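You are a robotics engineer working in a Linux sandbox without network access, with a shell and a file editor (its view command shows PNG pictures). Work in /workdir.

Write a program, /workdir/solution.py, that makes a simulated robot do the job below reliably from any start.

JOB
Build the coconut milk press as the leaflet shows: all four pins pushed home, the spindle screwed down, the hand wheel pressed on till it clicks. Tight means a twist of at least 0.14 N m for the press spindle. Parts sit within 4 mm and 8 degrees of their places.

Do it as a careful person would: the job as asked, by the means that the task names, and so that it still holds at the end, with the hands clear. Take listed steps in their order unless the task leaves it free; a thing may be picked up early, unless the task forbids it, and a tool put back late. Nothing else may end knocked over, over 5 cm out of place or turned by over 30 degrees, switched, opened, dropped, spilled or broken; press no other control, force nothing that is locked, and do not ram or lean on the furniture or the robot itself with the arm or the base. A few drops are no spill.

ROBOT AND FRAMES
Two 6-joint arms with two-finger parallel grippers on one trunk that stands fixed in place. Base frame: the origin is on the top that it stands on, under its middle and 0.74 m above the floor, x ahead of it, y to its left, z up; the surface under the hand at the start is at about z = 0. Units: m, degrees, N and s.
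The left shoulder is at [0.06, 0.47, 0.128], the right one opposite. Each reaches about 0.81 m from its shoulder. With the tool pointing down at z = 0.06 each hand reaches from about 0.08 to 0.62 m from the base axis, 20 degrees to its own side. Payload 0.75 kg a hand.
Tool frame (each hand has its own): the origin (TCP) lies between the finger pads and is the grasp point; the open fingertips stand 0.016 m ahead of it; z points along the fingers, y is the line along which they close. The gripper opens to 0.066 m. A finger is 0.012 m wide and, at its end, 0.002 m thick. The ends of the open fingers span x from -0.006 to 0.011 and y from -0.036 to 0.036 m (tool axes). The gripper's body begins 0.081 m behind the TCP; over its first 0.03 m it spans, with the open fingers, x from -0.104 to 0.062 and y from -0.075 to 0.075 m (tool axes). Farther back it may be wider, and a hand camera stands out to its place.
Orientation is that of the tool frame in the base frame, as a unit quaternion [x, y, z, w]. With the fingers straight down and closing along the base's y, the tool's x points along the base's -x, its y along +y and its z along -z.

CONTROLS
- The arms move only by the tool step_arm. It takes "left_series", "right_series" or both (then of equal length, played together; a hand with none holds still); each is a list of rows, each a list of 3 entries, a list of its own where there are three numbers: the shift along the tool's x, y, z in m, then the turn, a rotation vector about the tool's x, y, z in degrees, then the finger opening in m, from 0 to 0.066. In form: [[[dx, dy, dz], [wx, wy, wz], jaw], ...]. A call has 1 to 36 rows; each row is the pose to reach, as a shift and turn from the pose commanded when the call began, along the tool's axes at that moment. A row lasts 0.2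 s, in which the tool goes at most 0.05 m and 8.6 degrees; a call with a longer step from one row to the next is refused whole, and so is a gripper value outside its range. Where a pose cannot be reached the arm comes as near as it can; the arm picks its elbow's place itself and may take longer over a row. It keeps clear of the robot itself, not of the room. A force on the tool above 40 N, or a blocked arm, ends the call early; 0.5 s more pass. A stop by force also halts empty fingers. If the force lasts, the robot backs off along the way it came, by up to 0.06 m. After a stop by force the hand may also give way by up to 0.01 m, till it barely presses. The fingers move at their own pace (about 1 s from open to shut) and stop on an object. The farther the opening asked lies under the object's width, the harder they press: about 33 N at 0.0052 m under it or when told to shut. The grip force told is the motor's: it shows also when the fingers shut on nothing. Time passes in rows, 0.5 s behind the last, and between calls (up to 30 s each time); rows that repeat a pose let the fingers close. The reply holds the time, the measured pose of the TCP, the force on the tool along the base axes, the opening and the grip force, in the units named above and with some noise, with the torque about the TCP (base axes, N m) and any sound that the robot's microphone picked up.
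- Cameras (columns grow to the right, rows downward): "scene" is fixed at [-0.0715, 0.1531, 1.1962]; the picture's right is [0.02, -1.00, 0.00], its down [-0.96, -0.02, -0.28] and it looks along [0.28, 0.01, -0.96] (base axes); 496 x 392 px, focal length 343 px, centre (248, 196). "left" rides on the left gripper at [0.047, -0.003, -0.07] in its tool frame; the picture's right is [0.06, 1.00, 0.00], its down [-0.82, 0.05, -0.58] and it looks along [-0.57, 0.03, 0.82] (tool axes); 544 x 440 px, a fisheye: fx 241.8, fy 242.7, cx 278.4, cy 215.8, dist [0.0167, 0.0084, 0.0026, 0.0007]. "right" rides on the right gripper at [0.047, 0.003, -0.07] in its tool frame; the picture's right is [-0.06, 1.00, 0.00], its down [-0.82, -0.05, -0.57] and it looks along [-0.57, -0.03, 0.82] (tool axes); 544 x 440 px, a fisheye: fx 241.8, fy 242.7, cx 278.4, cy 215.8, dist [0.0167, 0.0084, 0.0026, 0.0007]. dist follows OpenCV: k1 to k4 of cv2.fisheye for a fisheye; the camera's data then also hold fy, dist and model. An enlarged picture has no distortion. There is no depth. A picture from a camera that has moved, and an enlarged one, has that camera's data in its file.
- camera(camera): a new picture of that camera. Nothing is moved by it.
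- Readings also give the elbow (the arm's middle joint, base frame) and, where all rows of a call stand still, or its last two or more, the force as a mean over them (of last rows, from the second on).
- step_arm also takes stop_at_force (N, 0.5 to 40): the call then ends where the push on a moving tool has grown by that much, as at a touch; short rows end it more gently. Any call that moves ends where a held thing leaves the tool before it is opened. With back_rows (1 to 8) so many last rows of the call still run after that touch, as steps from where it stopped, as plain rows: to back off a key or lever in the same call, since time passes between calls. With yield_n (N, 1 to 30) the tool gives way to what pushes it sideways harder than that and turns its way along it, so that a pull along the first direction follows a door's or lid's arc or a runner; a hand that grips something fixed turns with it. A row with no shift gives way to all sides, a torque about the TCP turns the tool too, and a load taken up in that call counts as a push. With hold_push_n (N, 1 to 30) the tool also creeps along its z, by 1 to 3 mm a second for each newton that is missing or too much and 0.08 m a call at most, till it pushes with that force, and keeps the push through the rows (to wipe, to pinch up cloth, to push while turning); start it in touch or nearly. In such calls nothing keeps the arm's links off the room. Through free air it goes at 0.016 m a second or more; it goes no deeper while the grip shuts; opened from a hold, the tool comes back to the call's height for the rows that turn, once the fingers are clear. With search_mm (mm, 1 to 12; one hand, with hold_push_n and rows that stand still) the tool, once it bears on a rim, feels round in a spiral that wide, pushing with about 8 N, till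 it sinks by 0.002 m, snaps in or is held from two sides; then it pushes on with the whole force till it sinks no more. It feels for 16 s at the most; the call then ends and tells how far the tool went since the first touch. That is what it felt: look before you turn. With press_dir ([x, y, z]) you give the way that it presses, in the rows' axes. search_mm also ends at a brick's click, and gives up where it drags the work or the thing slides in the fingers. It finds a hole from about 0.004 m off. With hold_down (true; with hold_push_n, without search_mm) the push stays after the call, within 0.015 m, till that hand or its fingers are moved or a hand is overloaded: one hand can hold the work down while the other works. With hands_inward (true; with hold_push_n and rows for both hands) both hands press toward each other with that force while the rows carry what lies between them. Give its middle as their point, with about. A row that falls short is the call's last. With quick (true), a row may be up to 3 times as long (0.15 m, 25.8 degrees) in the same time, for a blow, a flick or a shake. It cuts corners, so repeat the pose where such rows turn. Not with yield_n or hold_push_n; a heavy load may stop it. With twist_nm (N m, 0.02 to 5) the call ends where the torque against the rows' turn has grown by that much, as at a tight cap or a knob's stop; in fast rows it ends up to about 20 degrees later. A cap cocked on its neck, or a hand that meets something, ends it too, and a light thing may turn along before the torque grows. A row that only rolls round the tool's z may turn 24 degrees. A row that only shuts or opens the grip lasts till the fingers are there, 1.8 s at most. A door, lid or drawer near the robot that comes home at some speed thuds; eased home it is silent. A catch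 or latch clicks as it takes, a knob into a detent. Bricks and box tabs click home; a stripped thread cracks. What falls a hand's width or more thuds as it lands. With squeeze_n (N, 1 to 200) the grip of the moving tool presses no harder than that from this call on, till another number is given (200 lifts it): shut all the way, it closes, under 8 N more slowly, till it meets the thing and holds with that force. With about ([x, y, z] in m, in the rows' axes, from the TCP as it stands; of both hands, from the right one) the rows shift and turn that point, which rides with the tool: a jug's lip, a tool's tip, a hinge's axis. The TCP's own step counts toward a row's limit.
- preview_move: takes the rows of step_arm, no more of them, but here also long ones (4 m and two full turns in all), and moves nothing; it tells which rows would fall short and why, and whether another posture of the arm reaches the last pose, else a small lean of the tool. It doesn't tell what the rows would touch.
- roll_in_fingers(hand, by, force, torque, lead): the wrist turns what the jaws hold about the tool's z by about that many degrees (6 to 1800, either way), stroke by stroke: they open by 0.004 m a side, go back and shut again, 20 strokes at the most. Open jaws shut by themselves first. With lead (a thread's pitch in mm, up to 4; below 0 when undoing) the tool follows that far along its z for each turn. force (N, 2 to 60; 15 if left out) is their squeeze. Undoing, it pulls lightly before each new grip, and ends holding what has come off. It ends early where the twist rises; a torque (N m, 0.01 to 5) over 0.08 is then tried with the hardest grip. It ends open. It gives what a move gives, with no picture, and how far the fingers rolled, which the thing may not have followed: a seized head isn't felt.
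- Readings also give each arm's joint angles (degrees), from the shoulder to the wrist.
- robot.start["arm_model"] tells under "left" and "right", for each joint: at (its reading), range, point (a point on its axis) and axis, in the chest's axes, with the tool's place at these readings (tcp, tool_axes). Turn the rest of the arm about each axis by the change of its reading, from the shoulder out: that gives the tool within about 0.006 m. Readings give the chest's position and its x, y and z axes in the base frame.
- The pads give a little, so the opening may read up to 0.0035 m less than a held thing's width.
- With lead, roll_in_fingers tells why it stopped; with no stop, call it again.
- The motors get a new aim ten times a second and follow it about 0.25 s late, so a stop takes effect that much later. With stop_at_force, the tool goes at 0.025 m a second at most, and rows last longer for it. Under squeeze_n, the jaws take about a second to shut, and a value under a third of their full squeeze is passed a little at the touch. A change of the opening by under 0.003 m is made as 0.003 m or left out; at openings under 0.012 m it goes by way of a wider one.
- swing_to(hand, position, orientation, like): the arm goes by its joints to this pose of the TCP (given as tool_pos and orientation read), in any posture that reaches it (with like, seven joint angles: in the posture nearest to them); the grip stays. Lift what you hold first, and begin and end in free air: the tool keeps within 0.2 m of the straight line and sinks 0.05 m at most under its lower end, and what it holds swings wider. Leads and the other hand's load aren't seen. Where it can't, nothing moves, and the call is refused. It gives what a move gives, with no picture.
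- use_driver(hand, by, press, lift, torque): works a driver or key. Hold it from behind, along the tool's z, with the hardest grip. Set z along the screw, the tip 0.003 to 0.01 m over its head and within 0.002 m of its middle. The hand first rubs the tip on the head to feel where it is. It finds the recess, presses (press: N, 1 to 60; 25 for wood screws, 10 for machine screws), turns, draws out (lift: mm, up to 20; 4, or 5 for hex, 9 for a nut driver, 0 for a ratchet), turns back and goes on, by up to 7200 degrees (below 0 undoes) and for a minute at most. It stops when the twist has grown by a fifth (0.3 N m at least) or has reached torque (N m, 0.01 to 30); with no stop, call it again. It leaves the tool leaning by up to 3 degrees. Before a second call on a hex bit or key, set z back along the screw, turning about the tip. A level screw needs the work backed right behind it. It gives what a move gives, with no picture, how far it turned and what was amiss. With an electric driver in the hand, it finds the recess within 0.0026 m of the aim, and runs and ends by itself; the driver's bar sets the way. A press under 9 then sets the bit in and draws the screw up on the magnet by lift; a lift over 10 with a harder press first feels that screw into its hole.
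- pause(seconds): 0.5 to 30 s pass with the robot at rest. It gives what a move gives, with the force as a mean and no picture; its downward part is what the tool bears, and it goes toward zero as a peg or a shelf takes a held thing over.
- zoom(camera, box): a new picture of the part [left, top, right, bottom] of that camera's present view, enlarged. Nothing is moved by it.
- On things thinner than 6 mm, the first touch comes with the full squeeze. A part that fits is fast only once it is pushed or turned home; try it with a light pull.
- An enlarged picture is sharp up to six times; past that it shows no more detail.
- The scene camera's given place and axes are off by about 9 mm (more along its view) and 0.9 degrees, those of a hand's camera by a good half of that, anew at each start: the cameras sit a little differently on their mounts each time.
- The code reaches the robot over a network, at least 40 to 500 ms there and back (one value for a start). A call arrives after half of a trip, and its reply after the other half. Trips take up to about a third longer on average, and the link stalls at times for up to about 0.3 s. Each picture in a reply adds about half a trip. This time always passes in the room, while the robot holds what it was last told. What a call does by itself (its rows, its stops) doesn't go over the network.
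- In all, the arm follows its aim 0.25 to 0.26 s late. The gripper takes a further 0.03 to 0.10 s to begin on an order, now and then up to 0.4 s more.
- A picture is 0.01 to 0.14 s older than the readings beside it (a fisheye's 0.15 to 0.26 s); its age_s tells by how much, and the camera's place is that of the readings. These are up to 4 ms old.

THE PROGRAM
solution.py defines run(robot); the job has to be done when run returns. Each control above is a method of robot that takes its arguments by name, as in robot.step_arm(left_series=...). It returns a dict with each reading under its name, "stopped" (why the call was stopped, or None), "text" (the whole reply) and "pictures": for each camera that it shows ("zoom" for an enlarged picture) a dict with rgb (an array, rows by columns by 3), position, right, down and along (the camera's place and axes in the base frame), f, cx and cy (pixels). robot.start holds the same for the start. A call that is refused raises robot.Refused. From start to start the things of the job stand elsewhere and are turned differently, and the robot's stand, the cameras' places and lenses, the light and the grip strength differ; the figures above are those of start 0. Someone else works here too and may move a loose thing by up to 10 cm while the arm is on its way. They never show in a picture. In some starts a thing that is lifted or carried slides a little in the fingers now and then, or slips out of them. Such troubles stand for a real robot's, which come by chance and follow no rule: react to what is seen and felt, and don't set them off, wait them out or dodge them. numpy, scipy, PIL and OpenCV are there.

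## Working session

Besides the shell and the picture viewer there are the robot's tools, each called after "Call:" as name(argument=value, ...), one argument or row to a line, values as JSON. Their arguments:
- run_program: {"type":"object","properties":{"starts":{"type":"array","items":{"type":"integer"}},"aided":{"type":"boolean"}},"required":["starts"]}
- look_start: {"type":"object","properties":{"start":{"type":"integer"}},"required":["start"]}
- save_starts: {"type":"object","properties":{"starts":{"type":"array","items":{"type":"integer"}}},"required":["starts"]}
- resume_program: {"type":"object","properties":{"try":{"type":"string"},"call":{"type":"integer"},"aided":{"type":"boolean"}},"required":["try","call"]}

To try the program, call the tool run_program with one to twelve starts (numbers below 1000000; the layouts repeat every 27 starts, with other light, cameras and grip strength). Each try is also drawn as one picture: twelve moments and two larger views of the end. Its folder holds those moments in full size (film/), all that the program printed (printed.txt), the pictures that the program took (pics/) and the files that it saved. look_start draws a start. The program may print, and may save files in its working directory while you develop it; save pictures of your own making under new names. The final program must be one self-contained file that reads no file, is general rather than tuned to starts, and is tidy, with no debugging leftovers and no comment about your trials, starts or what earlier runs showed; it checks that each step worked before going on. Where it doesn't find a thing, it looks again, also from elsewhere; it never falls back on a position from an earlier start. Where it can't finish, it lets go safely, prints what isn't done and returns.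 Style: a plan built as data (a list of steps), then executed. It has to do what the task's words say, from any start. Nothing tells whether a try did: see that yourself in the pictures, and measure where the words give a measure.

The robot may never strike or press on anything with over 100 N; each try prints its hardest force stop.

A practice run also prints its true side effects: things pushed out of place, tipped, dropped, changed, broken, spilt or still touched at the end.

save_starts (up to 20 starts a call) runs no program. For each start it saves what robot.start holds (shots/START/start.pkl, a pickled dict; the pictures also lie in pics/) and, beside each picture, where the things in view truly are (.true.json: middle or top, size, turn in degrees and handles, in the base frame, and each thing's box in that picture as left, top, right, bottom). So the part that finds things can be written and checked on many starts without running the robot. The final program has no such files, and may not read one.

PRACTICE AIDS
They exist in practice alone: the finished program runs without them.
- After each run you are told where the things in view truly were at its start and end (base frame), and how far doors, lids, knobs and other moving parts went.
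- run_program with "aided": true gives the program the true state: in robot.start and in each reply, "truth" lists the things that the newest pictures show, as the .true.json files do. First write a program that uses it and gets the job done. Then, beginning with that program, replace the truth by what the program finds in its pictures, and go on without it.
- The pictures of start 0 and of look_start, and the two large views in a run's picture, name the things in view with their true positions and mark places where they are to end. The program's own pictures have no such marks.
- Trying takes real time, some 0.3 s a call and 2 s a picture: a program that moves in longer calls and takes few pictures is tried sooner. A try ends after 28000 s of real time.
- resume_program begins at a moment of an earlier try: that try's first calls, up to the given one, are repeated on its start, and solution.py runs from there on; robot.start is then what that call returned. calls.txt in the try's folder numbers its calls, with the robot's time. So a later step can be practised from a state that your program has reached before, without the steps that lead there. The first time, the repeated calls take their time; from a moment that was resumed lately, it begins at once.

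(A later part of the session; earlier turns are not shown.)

View /tmp/g0.png

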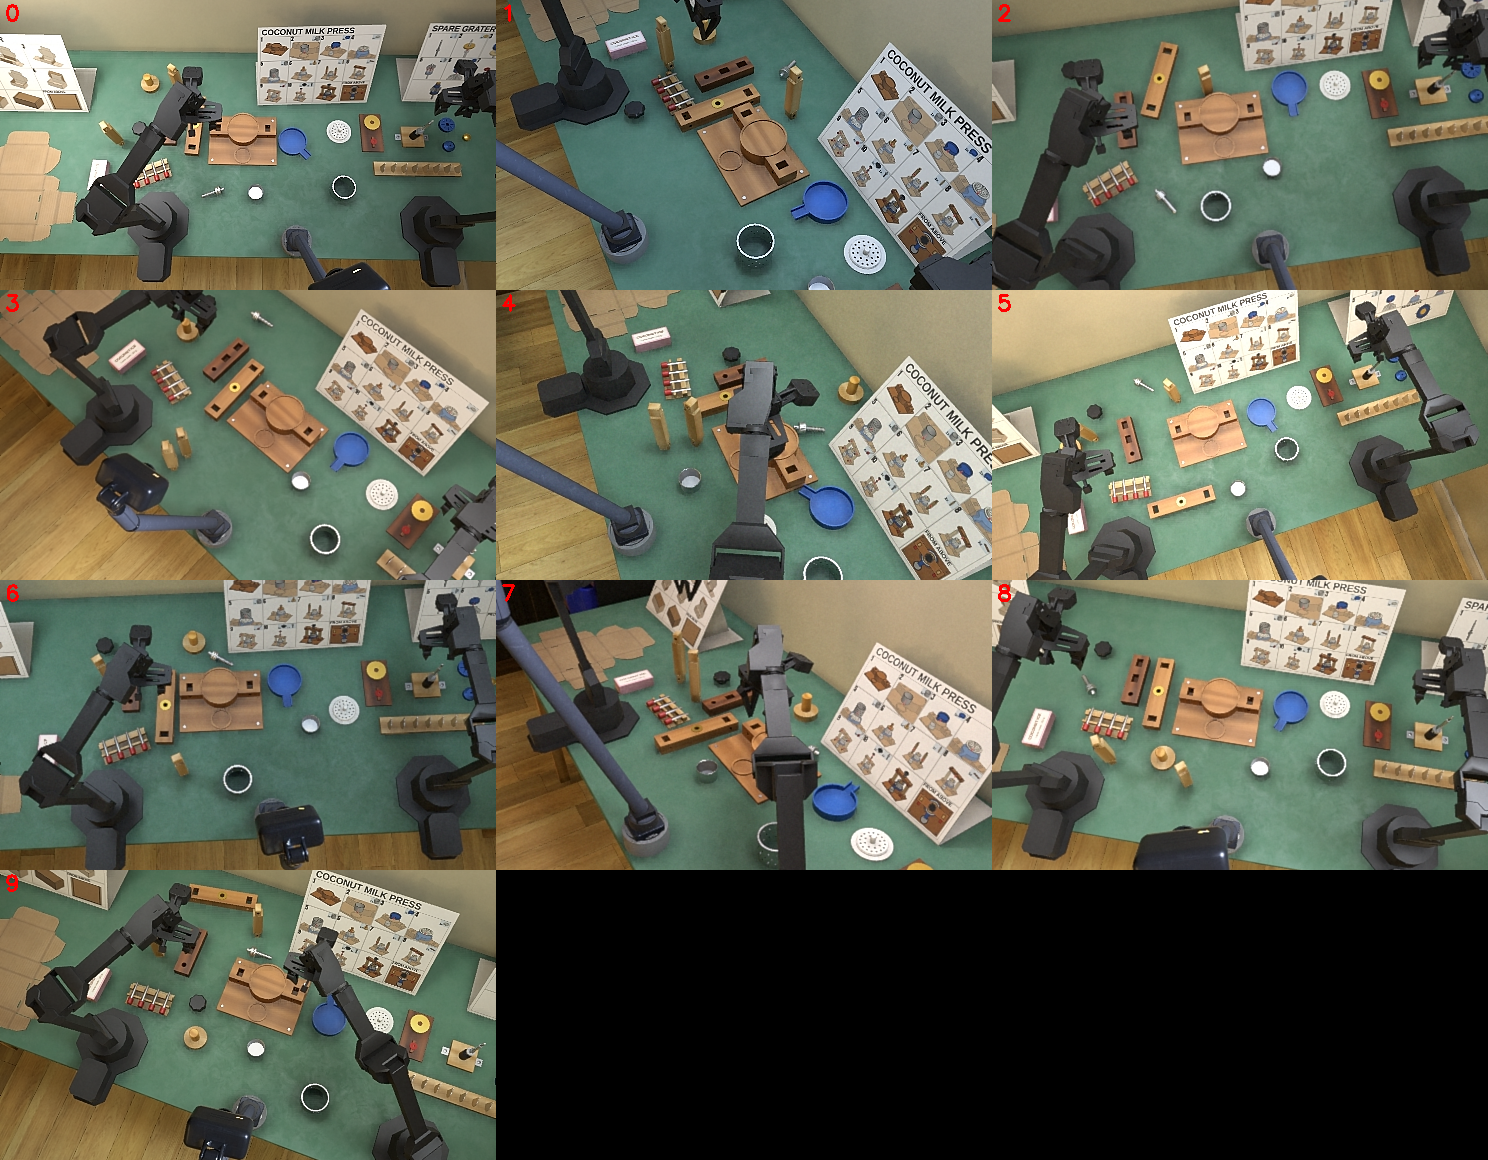

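View /tmp/g1.png

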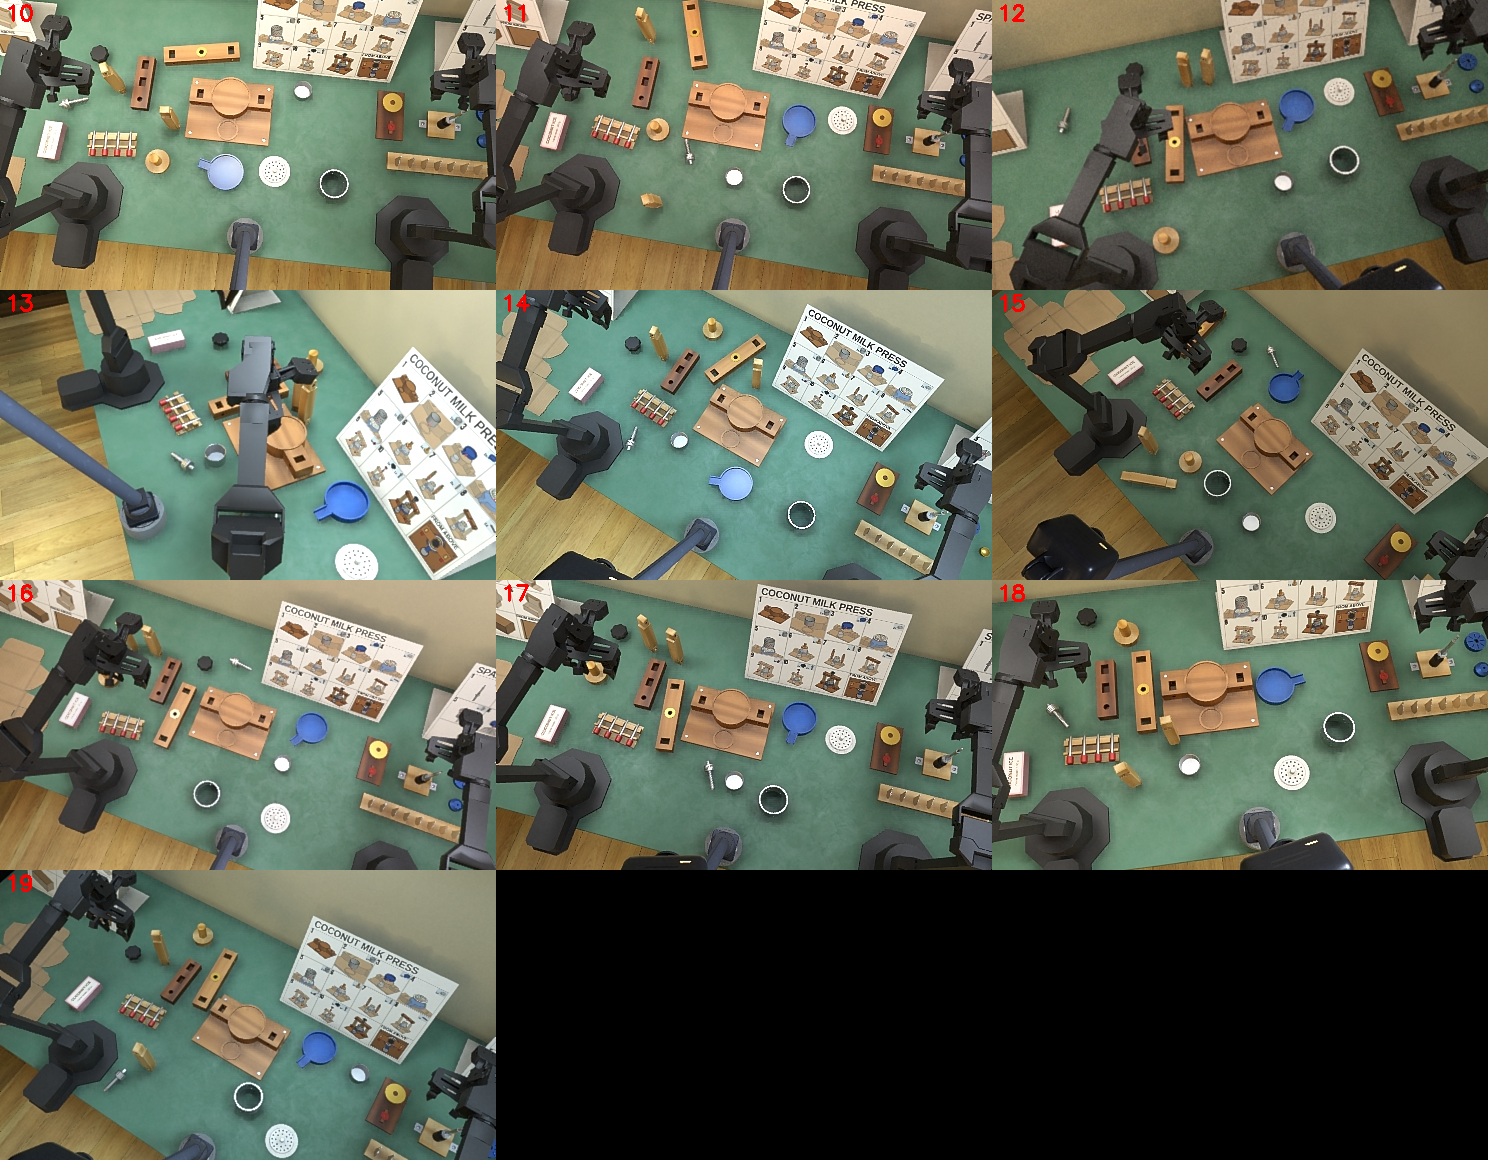

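```bash
cd /workdir; cat > solution.py <<'E'
import numpy as np, time, pickle
from scipy.spatial.transform import Rotation as Rot
def run(robot):
    def show(n,r,t0):
        print("==",n,"real %.2f"%(time.time()-t0), list(r.get("pictures",{}).keys()))
        print(r["text"])
    print([k for k in robot.start], dir(robot))
    print(robot.start.get("truth"))
    t=time.time(); r=robot.step_arm(left_series=[[[0,0,0.02*i],[0,0,0],0.066] for i in range(1,6)]); show("step",r,t)
    print([k for k in r]); print(r.get("truth"))
    t=time.time(); r=robot.pause(seconds=1); show("pause",r,t)
    t=time.time(); r=robot.swing_to(hand="left",position=[0.27,0.17,0.15],orientation=[0,1,0,0]); show("swing",r,t)
    t=time.time(); r=robot.camera(camera="left"); show("cam",r,t)
    t=time.time(); r=robot.zoom(camera="left",box=[136,50,408,270]); show("zoom",r,t)
    print({k:(v if k!='rgb' else v.shape) for k,v in r['pictures']['zoom'].items()})
    t=time.time(); r=robot.zoom(camera="left",box=[0,0,544,440]); show("zoom",r,t)
    print({k:(v if k!='rgb' else v.shape) for k,v in r['pictures']['zoom'].items()})
    t=time.time(); r=robot.zoom(camera="left",box=[20,20,156,130]); show("zoom",r,t)
    print({k:(v if k!='rgb' else v.shape) for k,v in r['pictures']['zoom'].items()})
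    t=time.time(); r=robot.preview_move(left_series=[[[0,0,0.02*i],[0,0,0],0.066] for i in range(1,3)]); show("prev",r,t);print([k for k in r])
    t=time.time(); r=robot.preview_move(left_series=[[[-0.9,0,0],[0,0,0],0.066]]); show("prev",r,t)
    t=time.time(); r=robot.step_arm(left_series=[[[0,0,0],[0,0,0],0.0]]); show("close",r,t)
    t=time.time(); r=robot.zoom(camera="left",box=[204,120,340,230]); show("zoom",r,t)
    t=time.time(); r=robot.camera(camera="scene"); show("cam",r,t)
E
```

```text
(no output)
```

Call:
run_program(
  starts=[0],
  aided=true,
)

```text
start 0: the program ran to its end; ended at 7 s after 12 calls; force stops 0; side effects: none; picture: runs/003_start0/film.png
truly, at the start (base frame, m): steel cup middle [0.164, 0.137, 0.017], turned 15.0 degrees; spouted drip pan middle [0.347, -0.009, 0.011], turned -46.0 degrees; drain disc middle [0.403, -0.174, 0.015], turned 22.0 degrees; perforated sleeve middle [0.179, -0.164, 0.029], turned -28.0 degrees; wooden plunger middle [0.586, 0.549, 0.035], turned 103.0 degrees; pine upright middle [0.566, 0.434, 0.086], turned -36.0 degrees; pine upright middle [0.348, 0.638, 0.086], turned 127.0 degrees; cross beam middle [0.415, 0.362, 0.016], turned -4.0 degrees; cross pin middle [0.211, 0.566, 0.014], turned -69.0 degrees; cross pin middle [0.224, 0.532, 0.014], turned -69.0 degrees; cross pin middle [0.237, 0.499, 0.014], turned -69.0 degrees; cross pin middle [0.25, 0.465, 0.014], turned -69.0 degrees; press spindle middle [0.162, 0.287, 0.013], turned 162.0 degrees; hand wheel middle [0.396, 0.568, 0.015], turned -165.0 degrees; steel spindle middle [0.385, -0.445, 0.085], turned -90.0 degrees; toothed fin middle [0.253, -0.464, 0.032], turned 180.0 degrees
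truly, at the end (base frame, m): steel cup middle [0.164, 0.137, 0.017], turned 15.0 degrees; spouted drip pan middle [0.347, -0.009, 0.011], turned -46.0 degrees; drain disc middle [0.403, -0.174, 0.015], turned 22.0 degrees; perforated sleeve middle [0.179, -0.164, 0.029], turned -28.0 degrees; wooden plunger middle [0.586, 0.549, 0.035], turned 103.0 degrees; pine upright middle [0.566, 0.434, 0.086], turned -36.0 degrees; pine upright middle [0.348, 0.638, 0.086], turned 127.0 degrees; cross beam middle [0.415, 0.362, 0.016], turned -4.0 degrees; cross pin middle [0.224, 0.532, 0.014], turned -69.0 degrees; cross pin middle [0.237, 0.499, 0.014], turned -69.0 degrees; cross pin middle [0.25, 0.465, 0.014], turned -69.0 degrees; press spindle middle [0.162, 0.287, 0.013], turned 162.0 degrees; hand wheel middle [0.396, 0.568, 0.015], turned -165.0 degrees; steel spindle middle [0.385, -0.445, 0.085], turned -90.0 degrees; toothed fin middle [0.253, -0.464, 0.032], turned 180.0 degrees; toothed fin middle [0.253, -0.502, 0.032], turned 180.0 degrees

right_grasp_force: 0.1
right_joint angles: [0.1, -3.9, 0.0, 99.1, -0.2, 85.4, 0.1]
right_elbow: [0.0991, -0.47, 0.4309]
chest position: [-0.0002, -0.0001, 0.1281]
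chest axes: [[1.0, 0.0, 0.0], [0.0, 1.0, 0.0], [0.0, 0.0, 1.0]]
== cam real 0.58 ['left']
taken
== zoom real 0.48 ['zoom']
1.50 times; it has an f, cx and cy of its own
{'position': array([0.2206, 0.1689, 0.2167]), 'right': array([-0.0577,  0.9983,  0.0095]), 'down': array([0.8219, 0.0421, 0.5681]), 'along': array([ 0.5668,  0.0405, -0.8229]), 'f': 361.8, 'cx': 288.1, 'cy': 392.8, 'age_s': 0.173, 'rgb': (544, 544, 3)}
== zoom real 0.47 ['zoom']
0.52 times; it has an f, cx and cy of its own
{'position': array([0.2206, 0.1688, 0.2167]), 'right': array([-0.0576,  0.9983,  0.0093]), 'down': array([0.8218, 0.0422, 0.5682]), 'along': array([ 0.5669,  0.0404, -0.8228]), 'f': 126.8, 'cx': 271.8, 'cy': 271.8, 'age_s': 0.189, 'rgb': (544, 544, 3)}
== zoom real 0.44 ['zoom']
1.29 times; it has an f, cx and cy of its own
{'position': array([0.2206, 0.1688, 0.2168]), 'right': array([-0.0576,  0.9983,  0.0092]), 'down': array([0.8217, 0.0422, 0.5683]), 'along': array([ 0.567 ,  0.0403, -0.8228]), 'f': 312.3, 'cx': 669.5, 'cy': 669.5, 'age_s': 0.192, 'rgb': (544, 544, 3)}
== prev real 0.11 []
every row is in reach
['stopped', 'text', 'every row is in reach', 'truth', 'pictures']
== prev real 0.18 []
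left hand would fall short: row 1 (row 1: the arm is stretched; short by 0.631 m and 0.0 degrees; no clear posture reaches the last pose from here)
== close real 0.70 []
clock: 6.9
left_tool_pos: [0.2682, 0.1723, 0.1465]
left_orientation: [0.001, 1.0, 0.005, -0.003]
left_wrist_force: [-4.4, 6.6, -2.4]
left_mean force: [-4.53, 6.72, -2.23]
left_wrist_torque: [-0.14, -0.02, 0.04]
left_width: 0.0
left_grasp_force: 25.6
left_joint angles: [55.0, 3.1, 0.0, 102.0, 0.0, 75.6, 54.8]
left_elbow: [0.104, 0.408, 0.4239]
right_tool_pos: [0.3957, -0.4701, 0.2042]
right_orientation: [0.001, 1.0, -0.002, -0.005]
right_wrist_force: [0.0, 0.7, 0.4]
right_mean force: [0.12, -0.07, 0.2]
right_wrist_torque: [0.03, 0.06, 0.01]
right_width: 0.066
right_grasp_force: 0.0
right_joint angles: [0.1, -3.9, 0.0, 99.1, -0.2, 85.4, 0.1]
right_elbow: [0.0991, -0.47, 0.4309]
left joints allow a turn about the tool's z of: [230.0, -120.0]
chest position: [-0.0002, -0.0001, 0.1281]
chest axes: [[1.0, 0.0, 0.0], [0.0, 1.0, 0.0], [0.0, 0.0, 1.0]]
== zoom real 0.50 ['zoom']
3.70 times; it has an f, cx and cy of its own
== cam real 0.29 ['scene']
taken
```

```bash
cd /workdir; d=$(ls -d runs/* | tail -1); cat $d/printed.txt | cut -c1-900; ls $d/pics; cat $d/calls.txt
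```

```text
['stopped', 'text', 'clock', 'left_tool_pos', 'left_orientation', 'left_wrist_force', 'left_wrist_torque', 'left_width', 'left_grasp_force', 'left_joint angles', 'left_elbow', 'right_tool_pos', 'right_orientation', 'right_wrist_force', 'right_wrist_torque', 'right_width', 'right_grasp_force', 'right_joint angles', 'right_elbow', 'chest position', 'chest axes', 'truth', 'pictures', 'arm_model'] ['Refused', '__class__', '__copy__', '__deepcopy__', '__delattr__', '__dict__', '__dir__', '__doc__', '__eq__', '__firstlineno__', '__format__', '__ge__', '__getattr__', '__getattribute__', '__getstate__', '__gt__', '__hash__', '__init__', '__init_subclass__', '__le__', '__lt__', '__module__', '__ne__', '__new__', '__reduce__', '__reduce_ex__', '__repr__', '__setattr__', '__sizeof__', '__static_attributes__', '__str__', '__subclasshook__', '__weakref__', '_answer', '_n', 'start']
[{'name': 'steel cup', 'centre': [0.164, 0.137, 0.017], 'size': [0.054, 0.053, 0.034], 'yaw': 15.0, 'tilt': 0, 'foot_top_z': [0.0, 0.034]}, {'name': 'spouted drip pan', 'centre': [0.347, -0.009, 0.011], 'size': [0.104, 0.136, 0.022], 'yaw': -46.0, 'tilt': 0, 'foot_top_z': [0.0, 0.022]}, {'name': 'drain disc', 'centre': [0.403, -0.174, 0.015], 'size': [0.091, 0.091, 0.03], 'yaw': 22.0, 'tilt': 0, 'foot_top_z': [0.0, 0.03]}, {'name': 'perforated sleeve', 'centre': [0.179, -0.164, 0.029], 'size': [0.079, 0.079, 0.058], 'yaw': -28.0, 'tilt': 0, 'foot_top_z': [0.0, 0.058]}, {'name': 'wooden plunger', 'centre': [0.586, 0.549, 0.035], 'size': [0.07, 0.07, 0.07], 'yaw': 103.0, 'tilt': 0, 'foot_top_z': [0.0, 0.07]}, {'name': 'pine upright', 'centre': [0.566, 0.434, 0.086], 'size': [0.03, 0.026, 0.172], 'yaw': -36.0, 'tilt': 0, 'foot_top_z': [0.0, 0.172]}, {'name': 'pine upright', 'centre': [0.348
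== step real 0.78 []
clock: 1.6
left_tool_pos: [0.2848, 0.3085, 0.2275]
left_orientation: [0.0, 1.0, 0.008, -0.01]
left_wrist_force: [7.6, -5.2, 3.9]
left_wrist_torque: [0.18, 0.15, 0.0]
left_width: 0.066
left_grasp_force: 0.0
left_joint angles: [35.7, -14.6, 0.0, 105.8, 0.0, 90.3, 35.7]
left_elbow: [0.0451, 0.48, 0.433]
right_tool_pos: [0.3957, -0.4701, 0.2043]
right_orientation: [0.001, 1.0, -0.002, -0.005]
right_wrist_force: [-0.1, 0.0, 0.2]
right_wrist_torque: [0.0, 0.1, -0.02]
right_width: 0.066
right_grasp_force: 0.1
right_joint angles: [0.1, -3.9, 0.0, 99.1, -0.2, 85.4, 0.1]
right_elbow: [0.0991, -0.47, 0.4309]
left joints allow a turn about the tool's z of: [210.0, -140.0]
chest position: [-0.0002, -0.0001, 0.1281]
chest axes: [[1.0, 0.0, 0.0], [0.0, 1.0, 0.0], [0.0, 0.0, 1.0]]
['stopped', 'text', 'clock', 'left_tool_pos', 'left_orientation', 'left_wrist_force', 'left_wrist_torque', 'left_width', 'left_grasp_force', 'left_joint angles', 'left_elbow', 'right_tool_pos', 'right_orientation', 'right_wrist_force', 'right_wrist_torque', 'right_width', 'right_grasp_force', 'right_joint angles', 'right_elbow', "left joints allow a turn about the tool's z of", 'chest position', 'chest axes', 'truth', 'pictures']
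[{'name': 'steel cup', 'centre': [0.164, 0.137, 0.017], 'size': [0.054, 0.053, 0.034], 'yaw': 15.0, 'tilt': 0, 'foot_top_z': [0.0, 0.034]}, {'name': 'spouted drip pan', 'centre': [0.347, -0.009, 0.011], 'size': [0.104, 0.136, 0.022], 'yaw': -46.0, 'tilt': 0, 'foot_top_z': [0.0, 0.022]}, {'name': 'drain disc', 'centre': [0.403, -0.174, 0.015], 'size': [0.091, 0.091, 0.03], 'yaw': 22.0, 'tilt': 0, 'foot_top_z': [0.0, 0.03]}, {'name': 'perforated sleeve', 'centre': [0.179, -0.164, 0.029], 'size': [0.079, 0.079, 0.058], 'yaw': -28.0, 'tilt': 0, 'foot_top_z': [0.0, 0.058]}, {'name': 'wooden plunger', 'centre': [0.586, 0.549, 0.035], 'size': [0.07, 0.07, 0.07], 'yaw': 103.0, 'tilt': 0, 'foot_top_z': [0.0, 0.07]}, {'name': 'pine upright', 'centre': [0.566, 0.434, 0.086], 'size': [0.03, 0.026, 0.172], 'yaw': -36.0, 'tilt': 0, 'foot_top_z': [0.0, 0.172]}, {'name': 'pine upright', 'centre': [0.348
== pause real 0.69 []
clock: 3.2
left_tool_pos: [0.2846, 0.3086, 0.227]
left_orientation: [0.0, 1.0, 0.007, -0.009]
left_wrist_force: [6.4, -3.7, 3.7]
left_mean force: [6.71, -4.75, 3.55]
left_wrist_torque: [0.2, 0.15, -0.01]
left_width: 0.066
left_grasp_force: 0.0
left_joint angles: [35.7, -14.7, 0.0, 106.0, 0.0, 90.1, 35.7]
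left_elbow: [0.0449, 0.481, 0.4332]
right_tool_pos: [0.3957, -0.4701, 0.2042]
right_orientation: [0.001, 1.0, -0.002, -0.005]
right_wrist_force: [0.8, 0.4, 1.1]
right_mean force: [0.0, -0.01, 0.58]
right_wrist_torque: [0.02, 0.1, 0.01]
right_width: 0.066
right_grasp_force: 0.1
right_joint angles: [0.1, -3.9, 0.0, 99.1, -0.2, 85.4, 0.1]
right_elbow: [0.0991, -0.47, 0.4309]
chest position: [-0.0002, -0.0001, 0.1281]
chest axes: [[1.0, 0.0, 0.0], [0.0, 1.0, 0.0], [0.0, 0.0, 1.0]]
== swing real 0.61 []
clock: 4.4
left_tool_pos: [0.2684, 0.1751, 0.1469]
left_orientation: [0.0, 1.0, 0.005, -0.003]
left_wrist_force: [-4.5, 7.3, -1.3]
left_wrist_torque: [0.21, 0.13, 0.02]
left_width: 0.066
left_grasp_force: 0.1
left_joint angles: [54.7, 2.8, 0.0, 102.4, 0.1, 75.6, 54.7]
left_elbow: [0.1032, 0.4099, 0.4251]
right_tool_pos: [0.3957, -0.4702, 0.2042]
right_orientation: [0.001, 1.0, -0.002, -0.005]
right_wrist_force: [0.6, -0.5, 0.0]
right_wrist_torque: [0.01, 0.06, 0.04]
right_width: 0.066
right_grasp_force: 0.1
right_joint angles: [0.1, -3.9, 0.0, 99.1, -0.2, 85.4, 0.1]
right_elbow: [0.0991, -0.47, 0.4309]
chest position: [-0.0002, -0.0001, 0.1281]
chest axes: [[1.0, 0.0, 0.0], [0.0, 1.0, 0.0], [0.0, 0.0, 1.0]]
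== cam real 0.58 ['left']
taken
== zoom real 0.48 ['zoom']
1.50 times; it has an f, cx and cy of its own
{'position': array([0.2206, 0.1689, 0.2167]), 'right': array([-0.0577,  0.9983,  0.0095]), 'down': array([0.8219, 0.0421, 0.5681]), 'along': array([ 0.5668,  0.0405, -0.8229]), 'f': 361.8, 'cx': 288.1, 'cy': 392.8, 'age_s': 0.173, 'rgb': (544, 544, 3)}
== zoom real 0.47 ['zoom']
0.52 times; it has an f, cx and cy of its own
{'position': array([0.2206, 0.1688, 0.2167]), 'right': array([-0.0576,  0.9983,  0.0093]), 'down': array([0.8218, 0.0422, 0.5682]), 'along': array([ 0.5669,  0.0404, -0.8228]), 'f': 126.8, 'cx': 271.8, 'cy': 271.8, 'age_s': 0.189, 'rgb': (544, 544, 3)}
== zoom real 0.44 ['zoom']
1.29 times; it has an f, cx and cy of its own
{'position': array([0.2206, 0.1688, 0.2168]), 'right': array([-0.0576,  0.9983,  0.0092]), 'down': array([0.8217, 0.0422, 0.5683]), 'along': array([ 0.567 ,  0.0403, -0.8228]), 'f': 312.3, 'cx': 669.5, 'cy': 669.5, 'age_s': 0.192, 'rgb': (544, 544, 3)}
== prev real 0.11 []
every row is in reach
['stopped', 'text', 'every row is in reach', 'truth', 'pictures']
== prev real 0.18 []
left hand would fall short: row 1 (row 1: the arm is stretched; short by 0.631 m and 0.0 degrees; no clear posture reaches the last pose from here)
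== close real 0.70 []
clock: 6.9
left_tool_pos: [0.2682, 0.1723, 0.1465]
left_orientation: [0.001, 1.0, 0.005, -0.003]
left_wrist_force: [-4.4, 6.6, -2.4]
left_mean force: [-4.53, 6.72, -2.23]
left_wrist_torque: [-0.14, -0.02, 0.04]
left_width: 0.0
left_grasp_force: 25.6
left_joint angles: [55.0, 3.1, 0.0, 102.0, 0.0, 75.6, 54.8]
left_elbow: [0.104, 0.408, 0.4239]
right_tool_pos: [0.3957, -0.4701, 0.2042]
right_orientation: [0.001, 1.0, -0.002, -0.005]
right_wrist_force: [0.0, 0.7, 0.4]
right_mean force: [0.12, -0.07, 0.2]
right_wrist_torque: [0.03, 0.06, 0.01]
right_width: 0.066
right_grasp_force: 0.0
right_joint angles: [0.1, -3.9, 0.0, 99.1, -0.2, 85.4, 0.1]
right_elbow: [0.0991, -0.47, 0.4309]
left joints allow a turn about the tool's z of: [230.0, -120.0]
chest position: [-0.0002, -0.0001, 0.1281]
chest axes: [[1.0, 0.0, 0.0], [0.0, 1.0, 0.0], [0.0, 0.0, 1.0]]
== zoom real 0.50 ['zoom']
3.70 times; it has an f, cx and cy of its own
== cam real 0.29 ['scene']
taken
000_left.json
000_left.png
000_right.json
000_right.png
000_scene.json
000_scene.png
004_left.json
004_left.png
005_zoom.json
005_zoom.png
006_zoom.json
006_zoom.png
007_zoom.json
007_zoom.png
012_zoom.json
012_zoom.png
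013_scene.json
013_scene.png
1 1.6 s step_arm
2 3.2 s pause
3 4.4 s swing_to
4 4.5 s camera
5 4.7 s zoom
6 4.8 s zoom
7 5.0 s zoom
8 5.2 s preview_move
9 5.2 s preview_move
10 6.9 s step_arm
11 7.0 s zoom
12 7.1 s camera
```

```bash
cd /workdir; cat > mont.py <<'E'
import sys,cv2,numpy as np
def mont(ims,cols,out='/tmp/a.png',scale=1.0,labels=None):
    ims=[cv2.imread(i) if isinstance(i,str) else i for i in ims]
    h=max(i.shape[0] for i in ims);w=max(i.shape[1] for i in ims)
    rows=(len(ims)+cols-1)//cols
    M=np.zeros((rows*h,cols*w,3),np.uint8)
    for k,i in enumerate(ims):
        M[k//cols*h:k//cols*h+i.shape[0],k%cols*w:k%cols*w+i.shape[1]]=i
        if labels: cv2.putText(M,str(labels[k]),(k%cols*w+4,k//cols*h+20),0,0.6/max(scale,0.5),(0,255,255),2)
    if scale!=1: M=cv2.resize(M,None,fx=scale,fy=scale,interpolation=cv2.INTER_AREA if scale<1 else cv2.INTER_CUBIC)
    cv2.imwrite(out,M)
if __name__=='__main__':
    import os
    mont(sys.argv[3:],int(sys.argv[1]),scale=float(sys.argv[2]),labels=[os.path.basename(x)[:-4] for x in sys.argv[3:]])
E
python3 mont.py 3 1 runs/003_start0/pics/0{04,05,06,07,12,13}*.png
```

```text
(no output)
```

View /tmp/a.png

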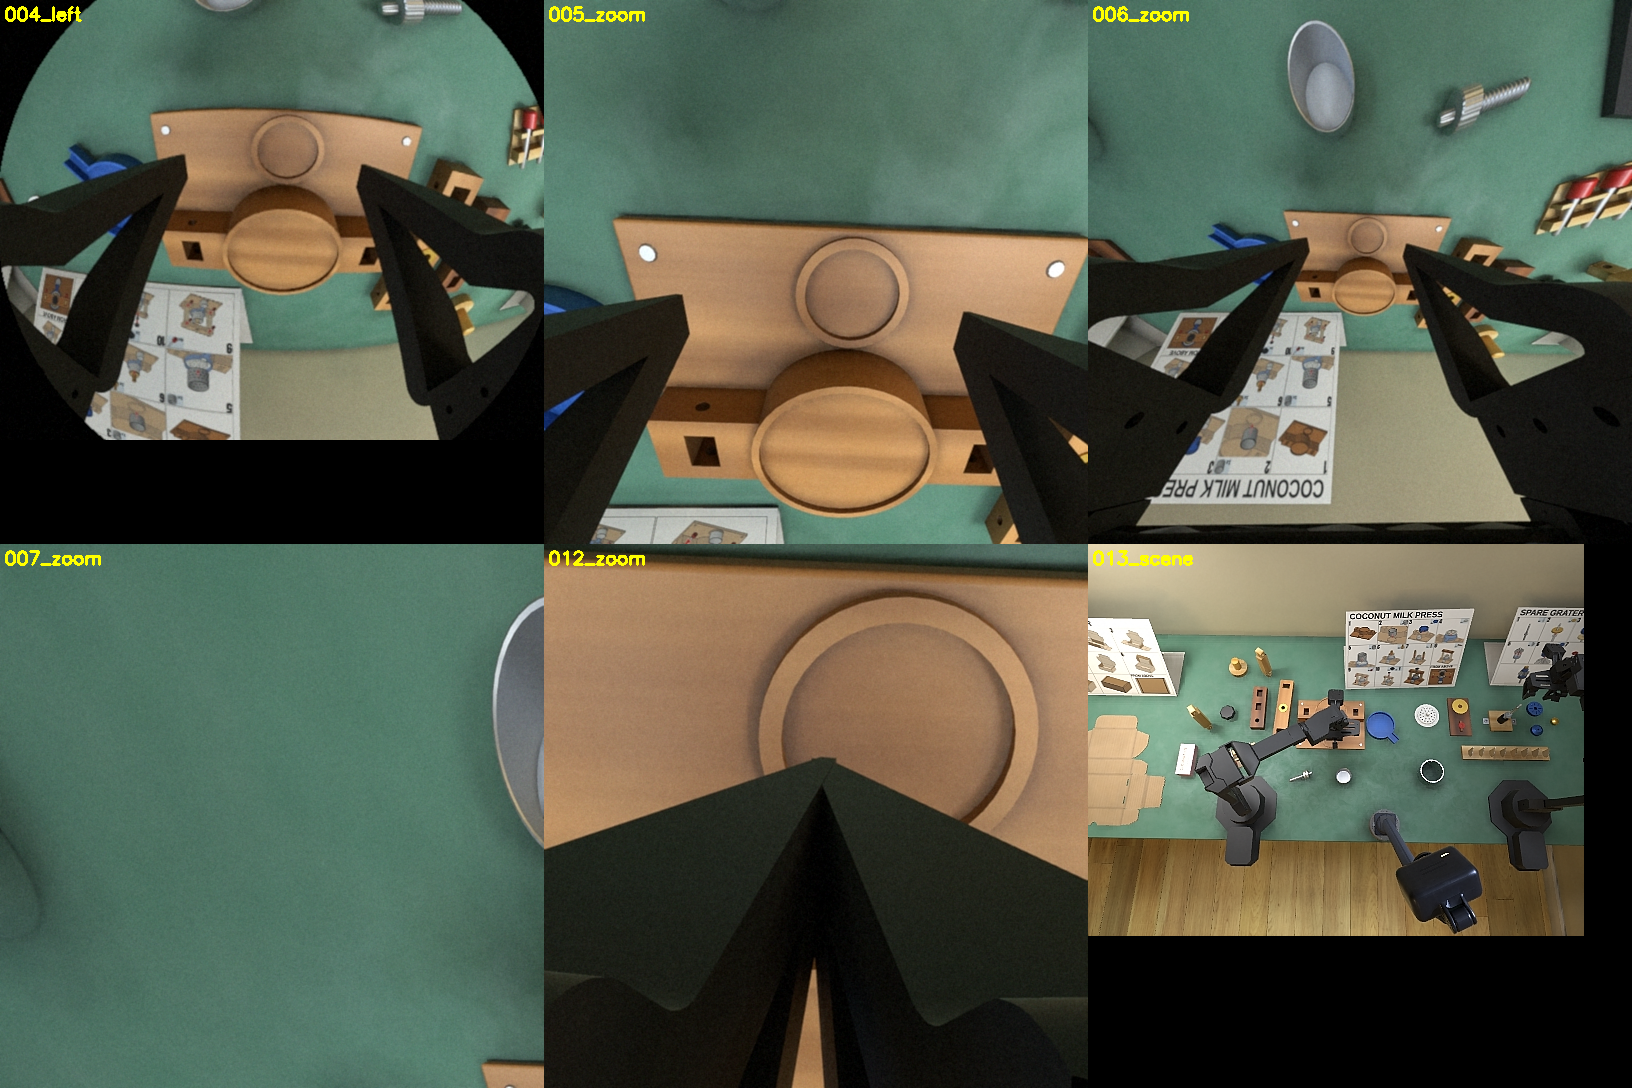

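```bash
mkdir -p /workdir/src /workdir/exp /workdir/data; cd /workdir
cat > exp/lib0.py <<'E'
import numpy as np, time, pickle, cv2
from scipy.spatial.transform import Rotation as Rot
def T(R=None,p=(0,0,0)):
    M=np.eye(4)
    if R is not None: M[:3,:3]=R
    M[:3,3]=p
    return M
def rv(v): return Rot.from_rotvec(v).as_matrix()
def Rz(a): return rv([0,0,np.radians(a)])
def Ry(a): return rv([0,np.radians(a),0])
def Rx(a): return rv([np.radians(a),0,0])
DOWN=np.diag([-1.,1,-1])
def ori(yaw,tilt=0,roll=0): return Rz(yaw)@Ry(-tilt)@DOWN@Rz(roll)
def pose(r,h): return T(Rot.from_quat(r[h+'_orientation']).as_matrix(),r[h+'_tool_pos'])
def campose(p): return T(np.array([p['right'],p['down'],p['along']]).T,p['position'])
def fish(p,xy):
    xy=np.asarray(xy,float); r=np.hypot(*xy.T)+1e-12; t=np.arctan(r); k=p['dist']
    d=t*(1+k[0]*t**2+k[1]*t**4+k[2]*t**6+k[3]*t**8)
    return xy*(d/r)[...,None]*[p['f'],p['fy']]+[p['cx'],p['cy']]
class Bot:
    def __init__(s,robot):
        s.r=robot; s.last=robot.start; s.log=[]; s.cam={c:robot.start['pictures'][c] for c in robot.start.get('pictures',{})}
        s.mount={h:np.linalg.inv(pose(robot.start,h))@campose(s.cam[h]) for h in('left','right') if h in s.cam}
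        s.cmd={h:pose(robot.start,h) for h in('left','right')}; s.jaw={h:0.066 for h in s.cmd}
    def swing(s,h,M):
        try: s.last=s.r.swing_to(hand=h,position=list(map(float,M[:3,3])),orientation=list(map(float,Rot.from_matrix(M[:3,:3]).as_quat())))
        except s.r.Refused as e:
            print('refused',e); return False
        s.cmd[h]=M.copy(); return True
    def rows(s,h,Ms,jaw=None,**kw):
        if jaw is not None: s.jaw[h]=jaw
        I=np.linalg.inv(s.cmd[h]); rows=[]
        for M in Ms:
            D=I@M; rows.append([list(map(float,D[:3,3])),list(map(float,Rot.from_matrix(D[:3,:3]).as_rotvec(degrees=True))),s.jaw[h]])
        s.last=s.r.step_arm(**{h+'_series':rows},**kw); s.cmd[h]=Ms[-1].copy()
        if s.last['stopped']: print('STOP',s.last['stopped'])
        return s.last
    def line(s,h,M,step=0.03,jaw=None,hold=0,**kw):
        A=s.cmd[h]; d=M[:3,3]-A[:3,3]; w=Rot.from_matrix(A[:3,:3].T@M[:3,:3]).as_rotvec()
        n=int(max(1,np.ceil(np.linalg.norm(d)/step),np.ceil(np.degrees(np.linalg.norm(w))/7)))
        Ms=[T(A[:3,:3]@rv(w*i/n),A[:3,3]+d*i/n) for i in range(1,n+1)]+[M]*hold
        for i in range(0,len(Ms),20): r=s.rows(h,Ms[i:i+20],jaw,**kw)
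        return r
    def window(s,h,c,half,tag=''):
        c=np.asarray(c,float); a=fish(s.cam[h],c+np.array([[-half,0],[half,0],[0,-half],[0,half]]))
        box=[max(0,a[0,0]),max(0,a[2,1]),min(544,a[1,0]),min(440,a[3,1])]
        return s.zoom(h,box,tag)
    def zoom(s,h,box,tag=''):
        p=s.r.zoom(camera=h,box=[int(round(b)) for b in box])['pictures']['zoom']
        s.log.append(dict(tag=tag,cam=h,pic=p,read={k:v for k,v in s.last.items() if k not in('pictures','text')})); return p
    def at(s,h,P,rad,tag=''):
        C=campose(s.cam[h]) if h=='scene' else pose(s.last,h)@s.mount[h]
        q=C[:3,:3].T@(np.asarray(P)-C[:3,3])
        if h=='scene':
            p=s.cam[h]; u=q[:2]/q[2]*p['f']+[p['cx'],p['cy']]; w=rad/q[2]*p['f']
            return s.zoom(h,[max(0,u[0]-w*1.265),max(0,u[1]-w),min(496,u[0]+w*1.265),min(392,u[1]+w)],tag)
        return s.window(h,q[:2]/q[2],rad/q[2],tag)
    def pause(s,t=0.5):
        s.last=s.r.pause(seconds=t); return s.last
    def save(s,n): pickle.dump(s.log,open(n,'wb'))
E
cat > exp/e1.py <<'E'
def run(robot):
    b=Bot(robot)
    tr={}
    for t in robot.start['truth']: tr.setdefault(t['name'],[]).append(np.array(t['centre']))
    B=np.array([0.36,0.177,0.03])
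    def view(h,P,dist,yaw,tilt,roll,rads,tag):
        R=ori(yaw,tilt,roll); C=T(R)@b.mount[h]
        p=np.asarray(P)-dist*C[:3,2]-C[:3,3]
        if p[2]<0.09: print(tag,'low',p); return
        hi=T(R,p); hi[2,3]=max(p[2],0.26)
        if not b.swing(h,hi): return
        b.line(h,T(R,p)); b.pause(1)
        for r in rads: b.at(h,P,r,tag)
        print(tag,p.round(3),b.last[h+'_joint angles'])
        b.line(h,hi)
    def above(h,P,dist,yaw,tilt,roll,rads,tag,off=0.45):
        R=ori(yaw,tilt,roll); C=T(R)@b.mount[h]
        d=C[:3,2]-off*C[:3,1]; d/=np.linalg.norm(d)
        p=np.asarray(P)-dist*d-C[:3,3]
        if p[2]<0.07: print(tag,'low',p); return
        hi=T(R,p); hi[2,3]=max(p[2],0.25)
        if not b.swing(h,hi): return
        b.line(h,T(R,p)); b.pause(1)
        for r in rads: b.at(h,P,r,tag)
        print(tag,p.round(3),b.last[h+'_joint angles'])
        b.line(h,hi)
    b.swing('left',T(ori(70),[0.2,0.8,0.3]))
    b.at('scene',B,0.11,'base')
    for n,v in tr.items():
        for P in v[:2]: b.at('scene',P,0.11,n)
    b.at('scene',[0.42,0.45,0.02],0.11,'holder')
    for yaw,tilt,roll in [(-45,0,0),(0,0,0),(-90,0,0),(-45,0,180),(-45,20,0),(-20,30,0),(-45,0,90),(-45,0,-60),(-20,30,170),(-45,-15,0)]:
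        above('left',B,0.27,yaw,tilt,roll,[0.14],'base')
    for yaw,tilt,roll in [(0,0,0),(-90,0,0)]:
        above('left',tr['steel cup'][0],0.17,yaw-30,tilt,roll,[0.04],'cup')
        above('left',tr['press spindle'][0],0.16,yaw-20,tilt,roll,[0.055],'spindle')
        above('left',[0.231,0.515,0.01],0.19,yaw+20,tilt,roll,[0.09,0.045],'pins')
        above('left',tr['hand wheel'][0],0.28,yaw+20,tilt,roll,[0.04],'wheel')
        above('left',tr['cross beam'][0],0.28,yaw,tilt,roll,[0.13,0.04],'beam')
        above('left',[0.42,0.45,0.02],0.28,yaw,tilt,roll,[0.1],'holder')
        above('left',tr['wooden plunger'][0],0.27,yaw,tilt+20,roll,[0.055],'plunger')
    b.swing('left',T(ori(0),[0.3,0.47,0.3]))
    for yaw,tilt,roll in [(60,0,0),(0,0,0),(60,25,0)]:
        above('right',tr['spouted drip pan'][0],0.19,yaw,tilt,roll,[0.08],'pan')
        above('right',tr['drain disc'][0],0.17,yaw,tilt,roll,[0.055],'disc')
        above('right',tr['perforated sleeve'][0],0.2,yaw,tilt,roll,[0.06],'sleeve')
        above('right',B,0.27,yaw,tilt+15,roll,[0.14],'base')
    b.save('log.pkl')
E
cat exp/lib0.py exp/e1.py > solution.py
```

```text
(no output)
```

Call:
run_program(
  starts=[0],
  aided=true,
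)

```text
start 0: the program ran to its end; ended at 184 s after 174 calls; force stops 0; side effects: none; picture: runs/004_start0/film.png
truly, at the start (base frame, m): steel cup middle [0.164, 0.137, 0.017], turned 15.0 degrees; spouted drip pan middle [0.347, -0.009, 0.011], turned -46.0 degrees; drain disc middle [0.403, -0.174, 0.015], turned 22.0 degrees; perforated sleeve middle [0.179, -0.164, 0.029], turned -28.0 degrees; wooden plunger middle [0.586, 0.549, 0.035], turned 103.0 degrees; pine upright middle [0.566, 0.434, 0.086], turned -36.0 degrees; pine upright middle [0.348, 0.638, 0.086], turned 127.0 degrees; cross beam middle [0.415, 0.362, 0.016], turned -4.0 degrees; cross pin middle [0.211, 0.566, 0.014], turned -69.0 degrees; cross pin middle [0.224, 0.532, 0.014], turned -69.0 degrees; cross pin middle [0.237, 0.499, 0.014], turned -69.0 degrees; cross pin middle [0.25, 0.465, 0.014], turned -69.0 degrees; press spindle middle [0.162, 0.287, 0.013], turned 162.0 degrees; hand wheel middle [0.396, 0.568, 0.015], turned -165.0 degrees; steel spindle middle [0.385, -0.445, 0.085], turned -90.0 degrees; toothed fin middle [0.253, -0.464, 0.032], turned 180.0 degrees
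truly, at the end (base frame, m): steel cup middle [0.164, 0.137, 0.017], turned 15.0 degrees; spouted drip pan middle [0.347, -0.009, 0.011], turned -46.0 degrees; drain disc middle [0.403, -0.174, 0.015], turned 22.0 degrees; perforated sleeve middle [0.179, -0.164, 0.029], turned -28.0 degrees; wooden plunger middle [0.586, 0.549, 0.035], turned 103.0 degrees; pine upright middle [0.566, 0.434, 0.086], turned -36.0 degrees; pine upright middle [0.348, 0.638, 0.086], turned 127.0 degrees; cross beam middle [0.415, 0.362, 0.016], turned -4.0 degrees; cross pin middle [0.211, 0.566, 0.014], turned -69.0 degrees; cross pin middle [0.224, 0.532, 0.014], turned -69.0 degrees; cross pin middle [0.237, 0.499, 0.014], turned -69.0 degrees; cross pin middle [0.25, 0.465, 0.014], turned -69.0 degrees; press spindle middle [0.162, 0.287, 0.013], turned 162.0 degrees; hand wheel middle [0.396, 0.568, 0.015], turned -165.0 degrees; pin rest middle [0.23, 0.515, 0.01], turned -69.0 degrees; upright holder middle [0.42, 0.455, 0.014], turned -90.0 degrees
base [0.359 0.18  0.225] [44.1, 11.9, 0.0, 76.1, 0.0, 93.0, -0.8]
base [0.357 0.178 0.225] [44.3, 11.9, 0.0, 76.3, 0.2, 92.9, 44.3]
base [0.361 0.18  0.225] [44.1, 12.2, 0.0, 75.6, -0.2, 93.1, -45.8]
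refused it found no way there; nothing moved
base [0.312 0.227 0.212] [43.8, -13.1, 0.0, 110.8, 0.4, 63.9, -1.5]
base [0.266 0.212 0.197] [63.2, -19.0, 0.0, 121.0, -23.4, 58.3, 51.9]
base [0.363 0.178 0.225] [44.0, 12.8, 0.0, 75.0, -0.1, 93.2, -91.1]
base [0.357 0.177 0.225] [44.6, 12.8, 0.0, 76.0, 0.2, 92.9, 59.2]
base [0.271 0.209 0.2  ] [62.8, -18.3, 0.0, 119.8, -23.6, 58.3, -118.4]
refused it found no way there; nothing moved
cup [0.178 0.131 0.114] [70.7, 4.1, 0.0, 107.5, 0.0, 68.7, 40.7]
spindle [0.179 0.283 0.1  ] [57.5, -20.4, 0.0, 136.1, 0.0, 64.4, 37.6]
pins [0.242 0.521 0.126] [-15.7, -30.1, 0.0, 137.7, 0.0, 72.2, 4.1]
wheel [0.391 0.567 0.22 ] [-16.3, -2.7, 0.0, 94.9, 0.0, 88.2, 3.5]
beam [0.41  0.363 0.221] [17.0, 1.3, 0.0, 90.2, 0.1, 88.8, 16.8]
holder [0.415 0.451 0.225] [3.2, 1.0, 0.0, 91.8, 0.0, 89.2, 3.2]
plunger [0.516 0.55  0.217] [-11.6, 7.5, 0.0, 85.4, 4.2, 68.3, -12.6]
cup [0.158 0.123 0.114] [74.3, 4.4, 0.0, 106.9, 0.0, 69.1, -45.7]
spindle [0.158 0.27  0.1  ] [63.9, -20.4, 0.0, 135.9, 0.1, 64.5, -46.2]
pins [0.237 0.504 0.126] [-10.8, -31.9, 0.0, 138.9, -0.1, 73.1, -81.1]
wheel [0.395 0.573 0.22 ] [-17.1, -1.5, 0.0, 93.6, -0.1, 88.4, -87.2]
beam [0.416 0.367 0.221] [16.2, 2.3, 0.0, 89.0, -0.1, 89.1, -74.1]
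holder [0.421 0.455 0.225] [2.5, 2.0, 0.0, 90.5, -0.1, 89.3, -87.6]
refused it found no way there; nothing moved
refused it found no way there; nothing moved
disc [ 0.41  -0.161  0.112] [41.3, 24.1, 0.0, 79.0, 0.0, 77.5, -18.4]
sleeve [ 0.183 -0.155  0.156] [68.4, -2.3, 0.0, 106.6, 0.0, 75.9, 8.5]
refused it found no way there; nothing moved
refused it found no way there; nothing moved
disc [ 0.418 -0.174  0.112] [39.6, 23.4, 0.0, 80.0, 0.0, 77.0, 39.4]
sleeve [ 0.189 -0.163  0.156] [67.2, -3.2, 0.0, 107.7, 0.0, 75.6, 67.1]
refused it found no way there; nothing moved
pan [ 0.327 -0.042  0.122] [57.6, 15.5, 0.0, 94.1, 1.5, 45.9, -3.2]
disc [ 0.389 -0.197  0.11 ] [34.8, 4.2, 0.0, 112.0, 15.3, 42.4, -34.7]
sleeve [ 0.156 -0.202  0.148] [74.3, -27.3, 0.0, 135.2, -7.9, 48.2, 18.3]
base [0.295 0.067 0.178] [68.2, 21.3, 0.0, 79.8, -7.7, 40.0, 12.0]
```

```bash
cd /workdir; ls runs/004_start0; cp runs/004_start0/log.pkl data/geo0.pkl; python3 -c "
import pickle,mont
L=pickle.load(open('data/geo0.pkl','rb'))
print([(i,l['tag']) for i,l in enumerate(L)])
def m(idx,out):mont.mont([L[i]['pic']['rgb'][:,:,::-1] for i in idx],3,out,1,[f'{i} {L[i][\"tag\"]}' for i in idx])
k=[i for i,l in enumerate(L) if l['cam']!='scene' and l['tag']!='base']
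m(k[:9],'/tmp/a.png');m(k[-9:],'/tmp/b.png')
"
```

```text
calls.txt
film
film.png
log.pkl
pics
printed.txt
solution.py
[(0, 'base'), (1, 'steel cup'), (2, 'spouted drip pan'), (3, 'drain disc'), (4, 'perforated sleeve'), (5, 'wooden plunger'), (6, 'pine upright'), (7, 'pine upright'), (8, 'cross beam'), (9, 'cross pin'), (10, 'cross pin'), (11, 'press spindle'), (12, 'hand wheel'), (13, 'steel spindle'), (14, 'toothed fin'), (15, 'holder'), (16, 'base'), (17, 'base'), (18, 'base'), (19, 'base'), (20, 'base'), (21, 'base'), (22, 'base'), (23, 'base'), (24, 'cup'), (25, 'spindle'), (26, 'pins'), (27, 'pins'), (28, 'wheel'), (29, 'beam'), (30, 'beam'), (31, 'holder'), (32, 'plunger'), (33, 'cup'), (34, 'spindle'), (35, 'pins'), (36, 'pins'), (37, 'wheel'), (38, 'beam'), (39, 'beam'), (40, 'holder'), (41, 'disc'), (42, 'sleeve'), (43, 'disc'), (44, 'sleeve'), (45, 'pan'), (46, 'disc'), (47, 'sleeve'), (48, 'base')]
```

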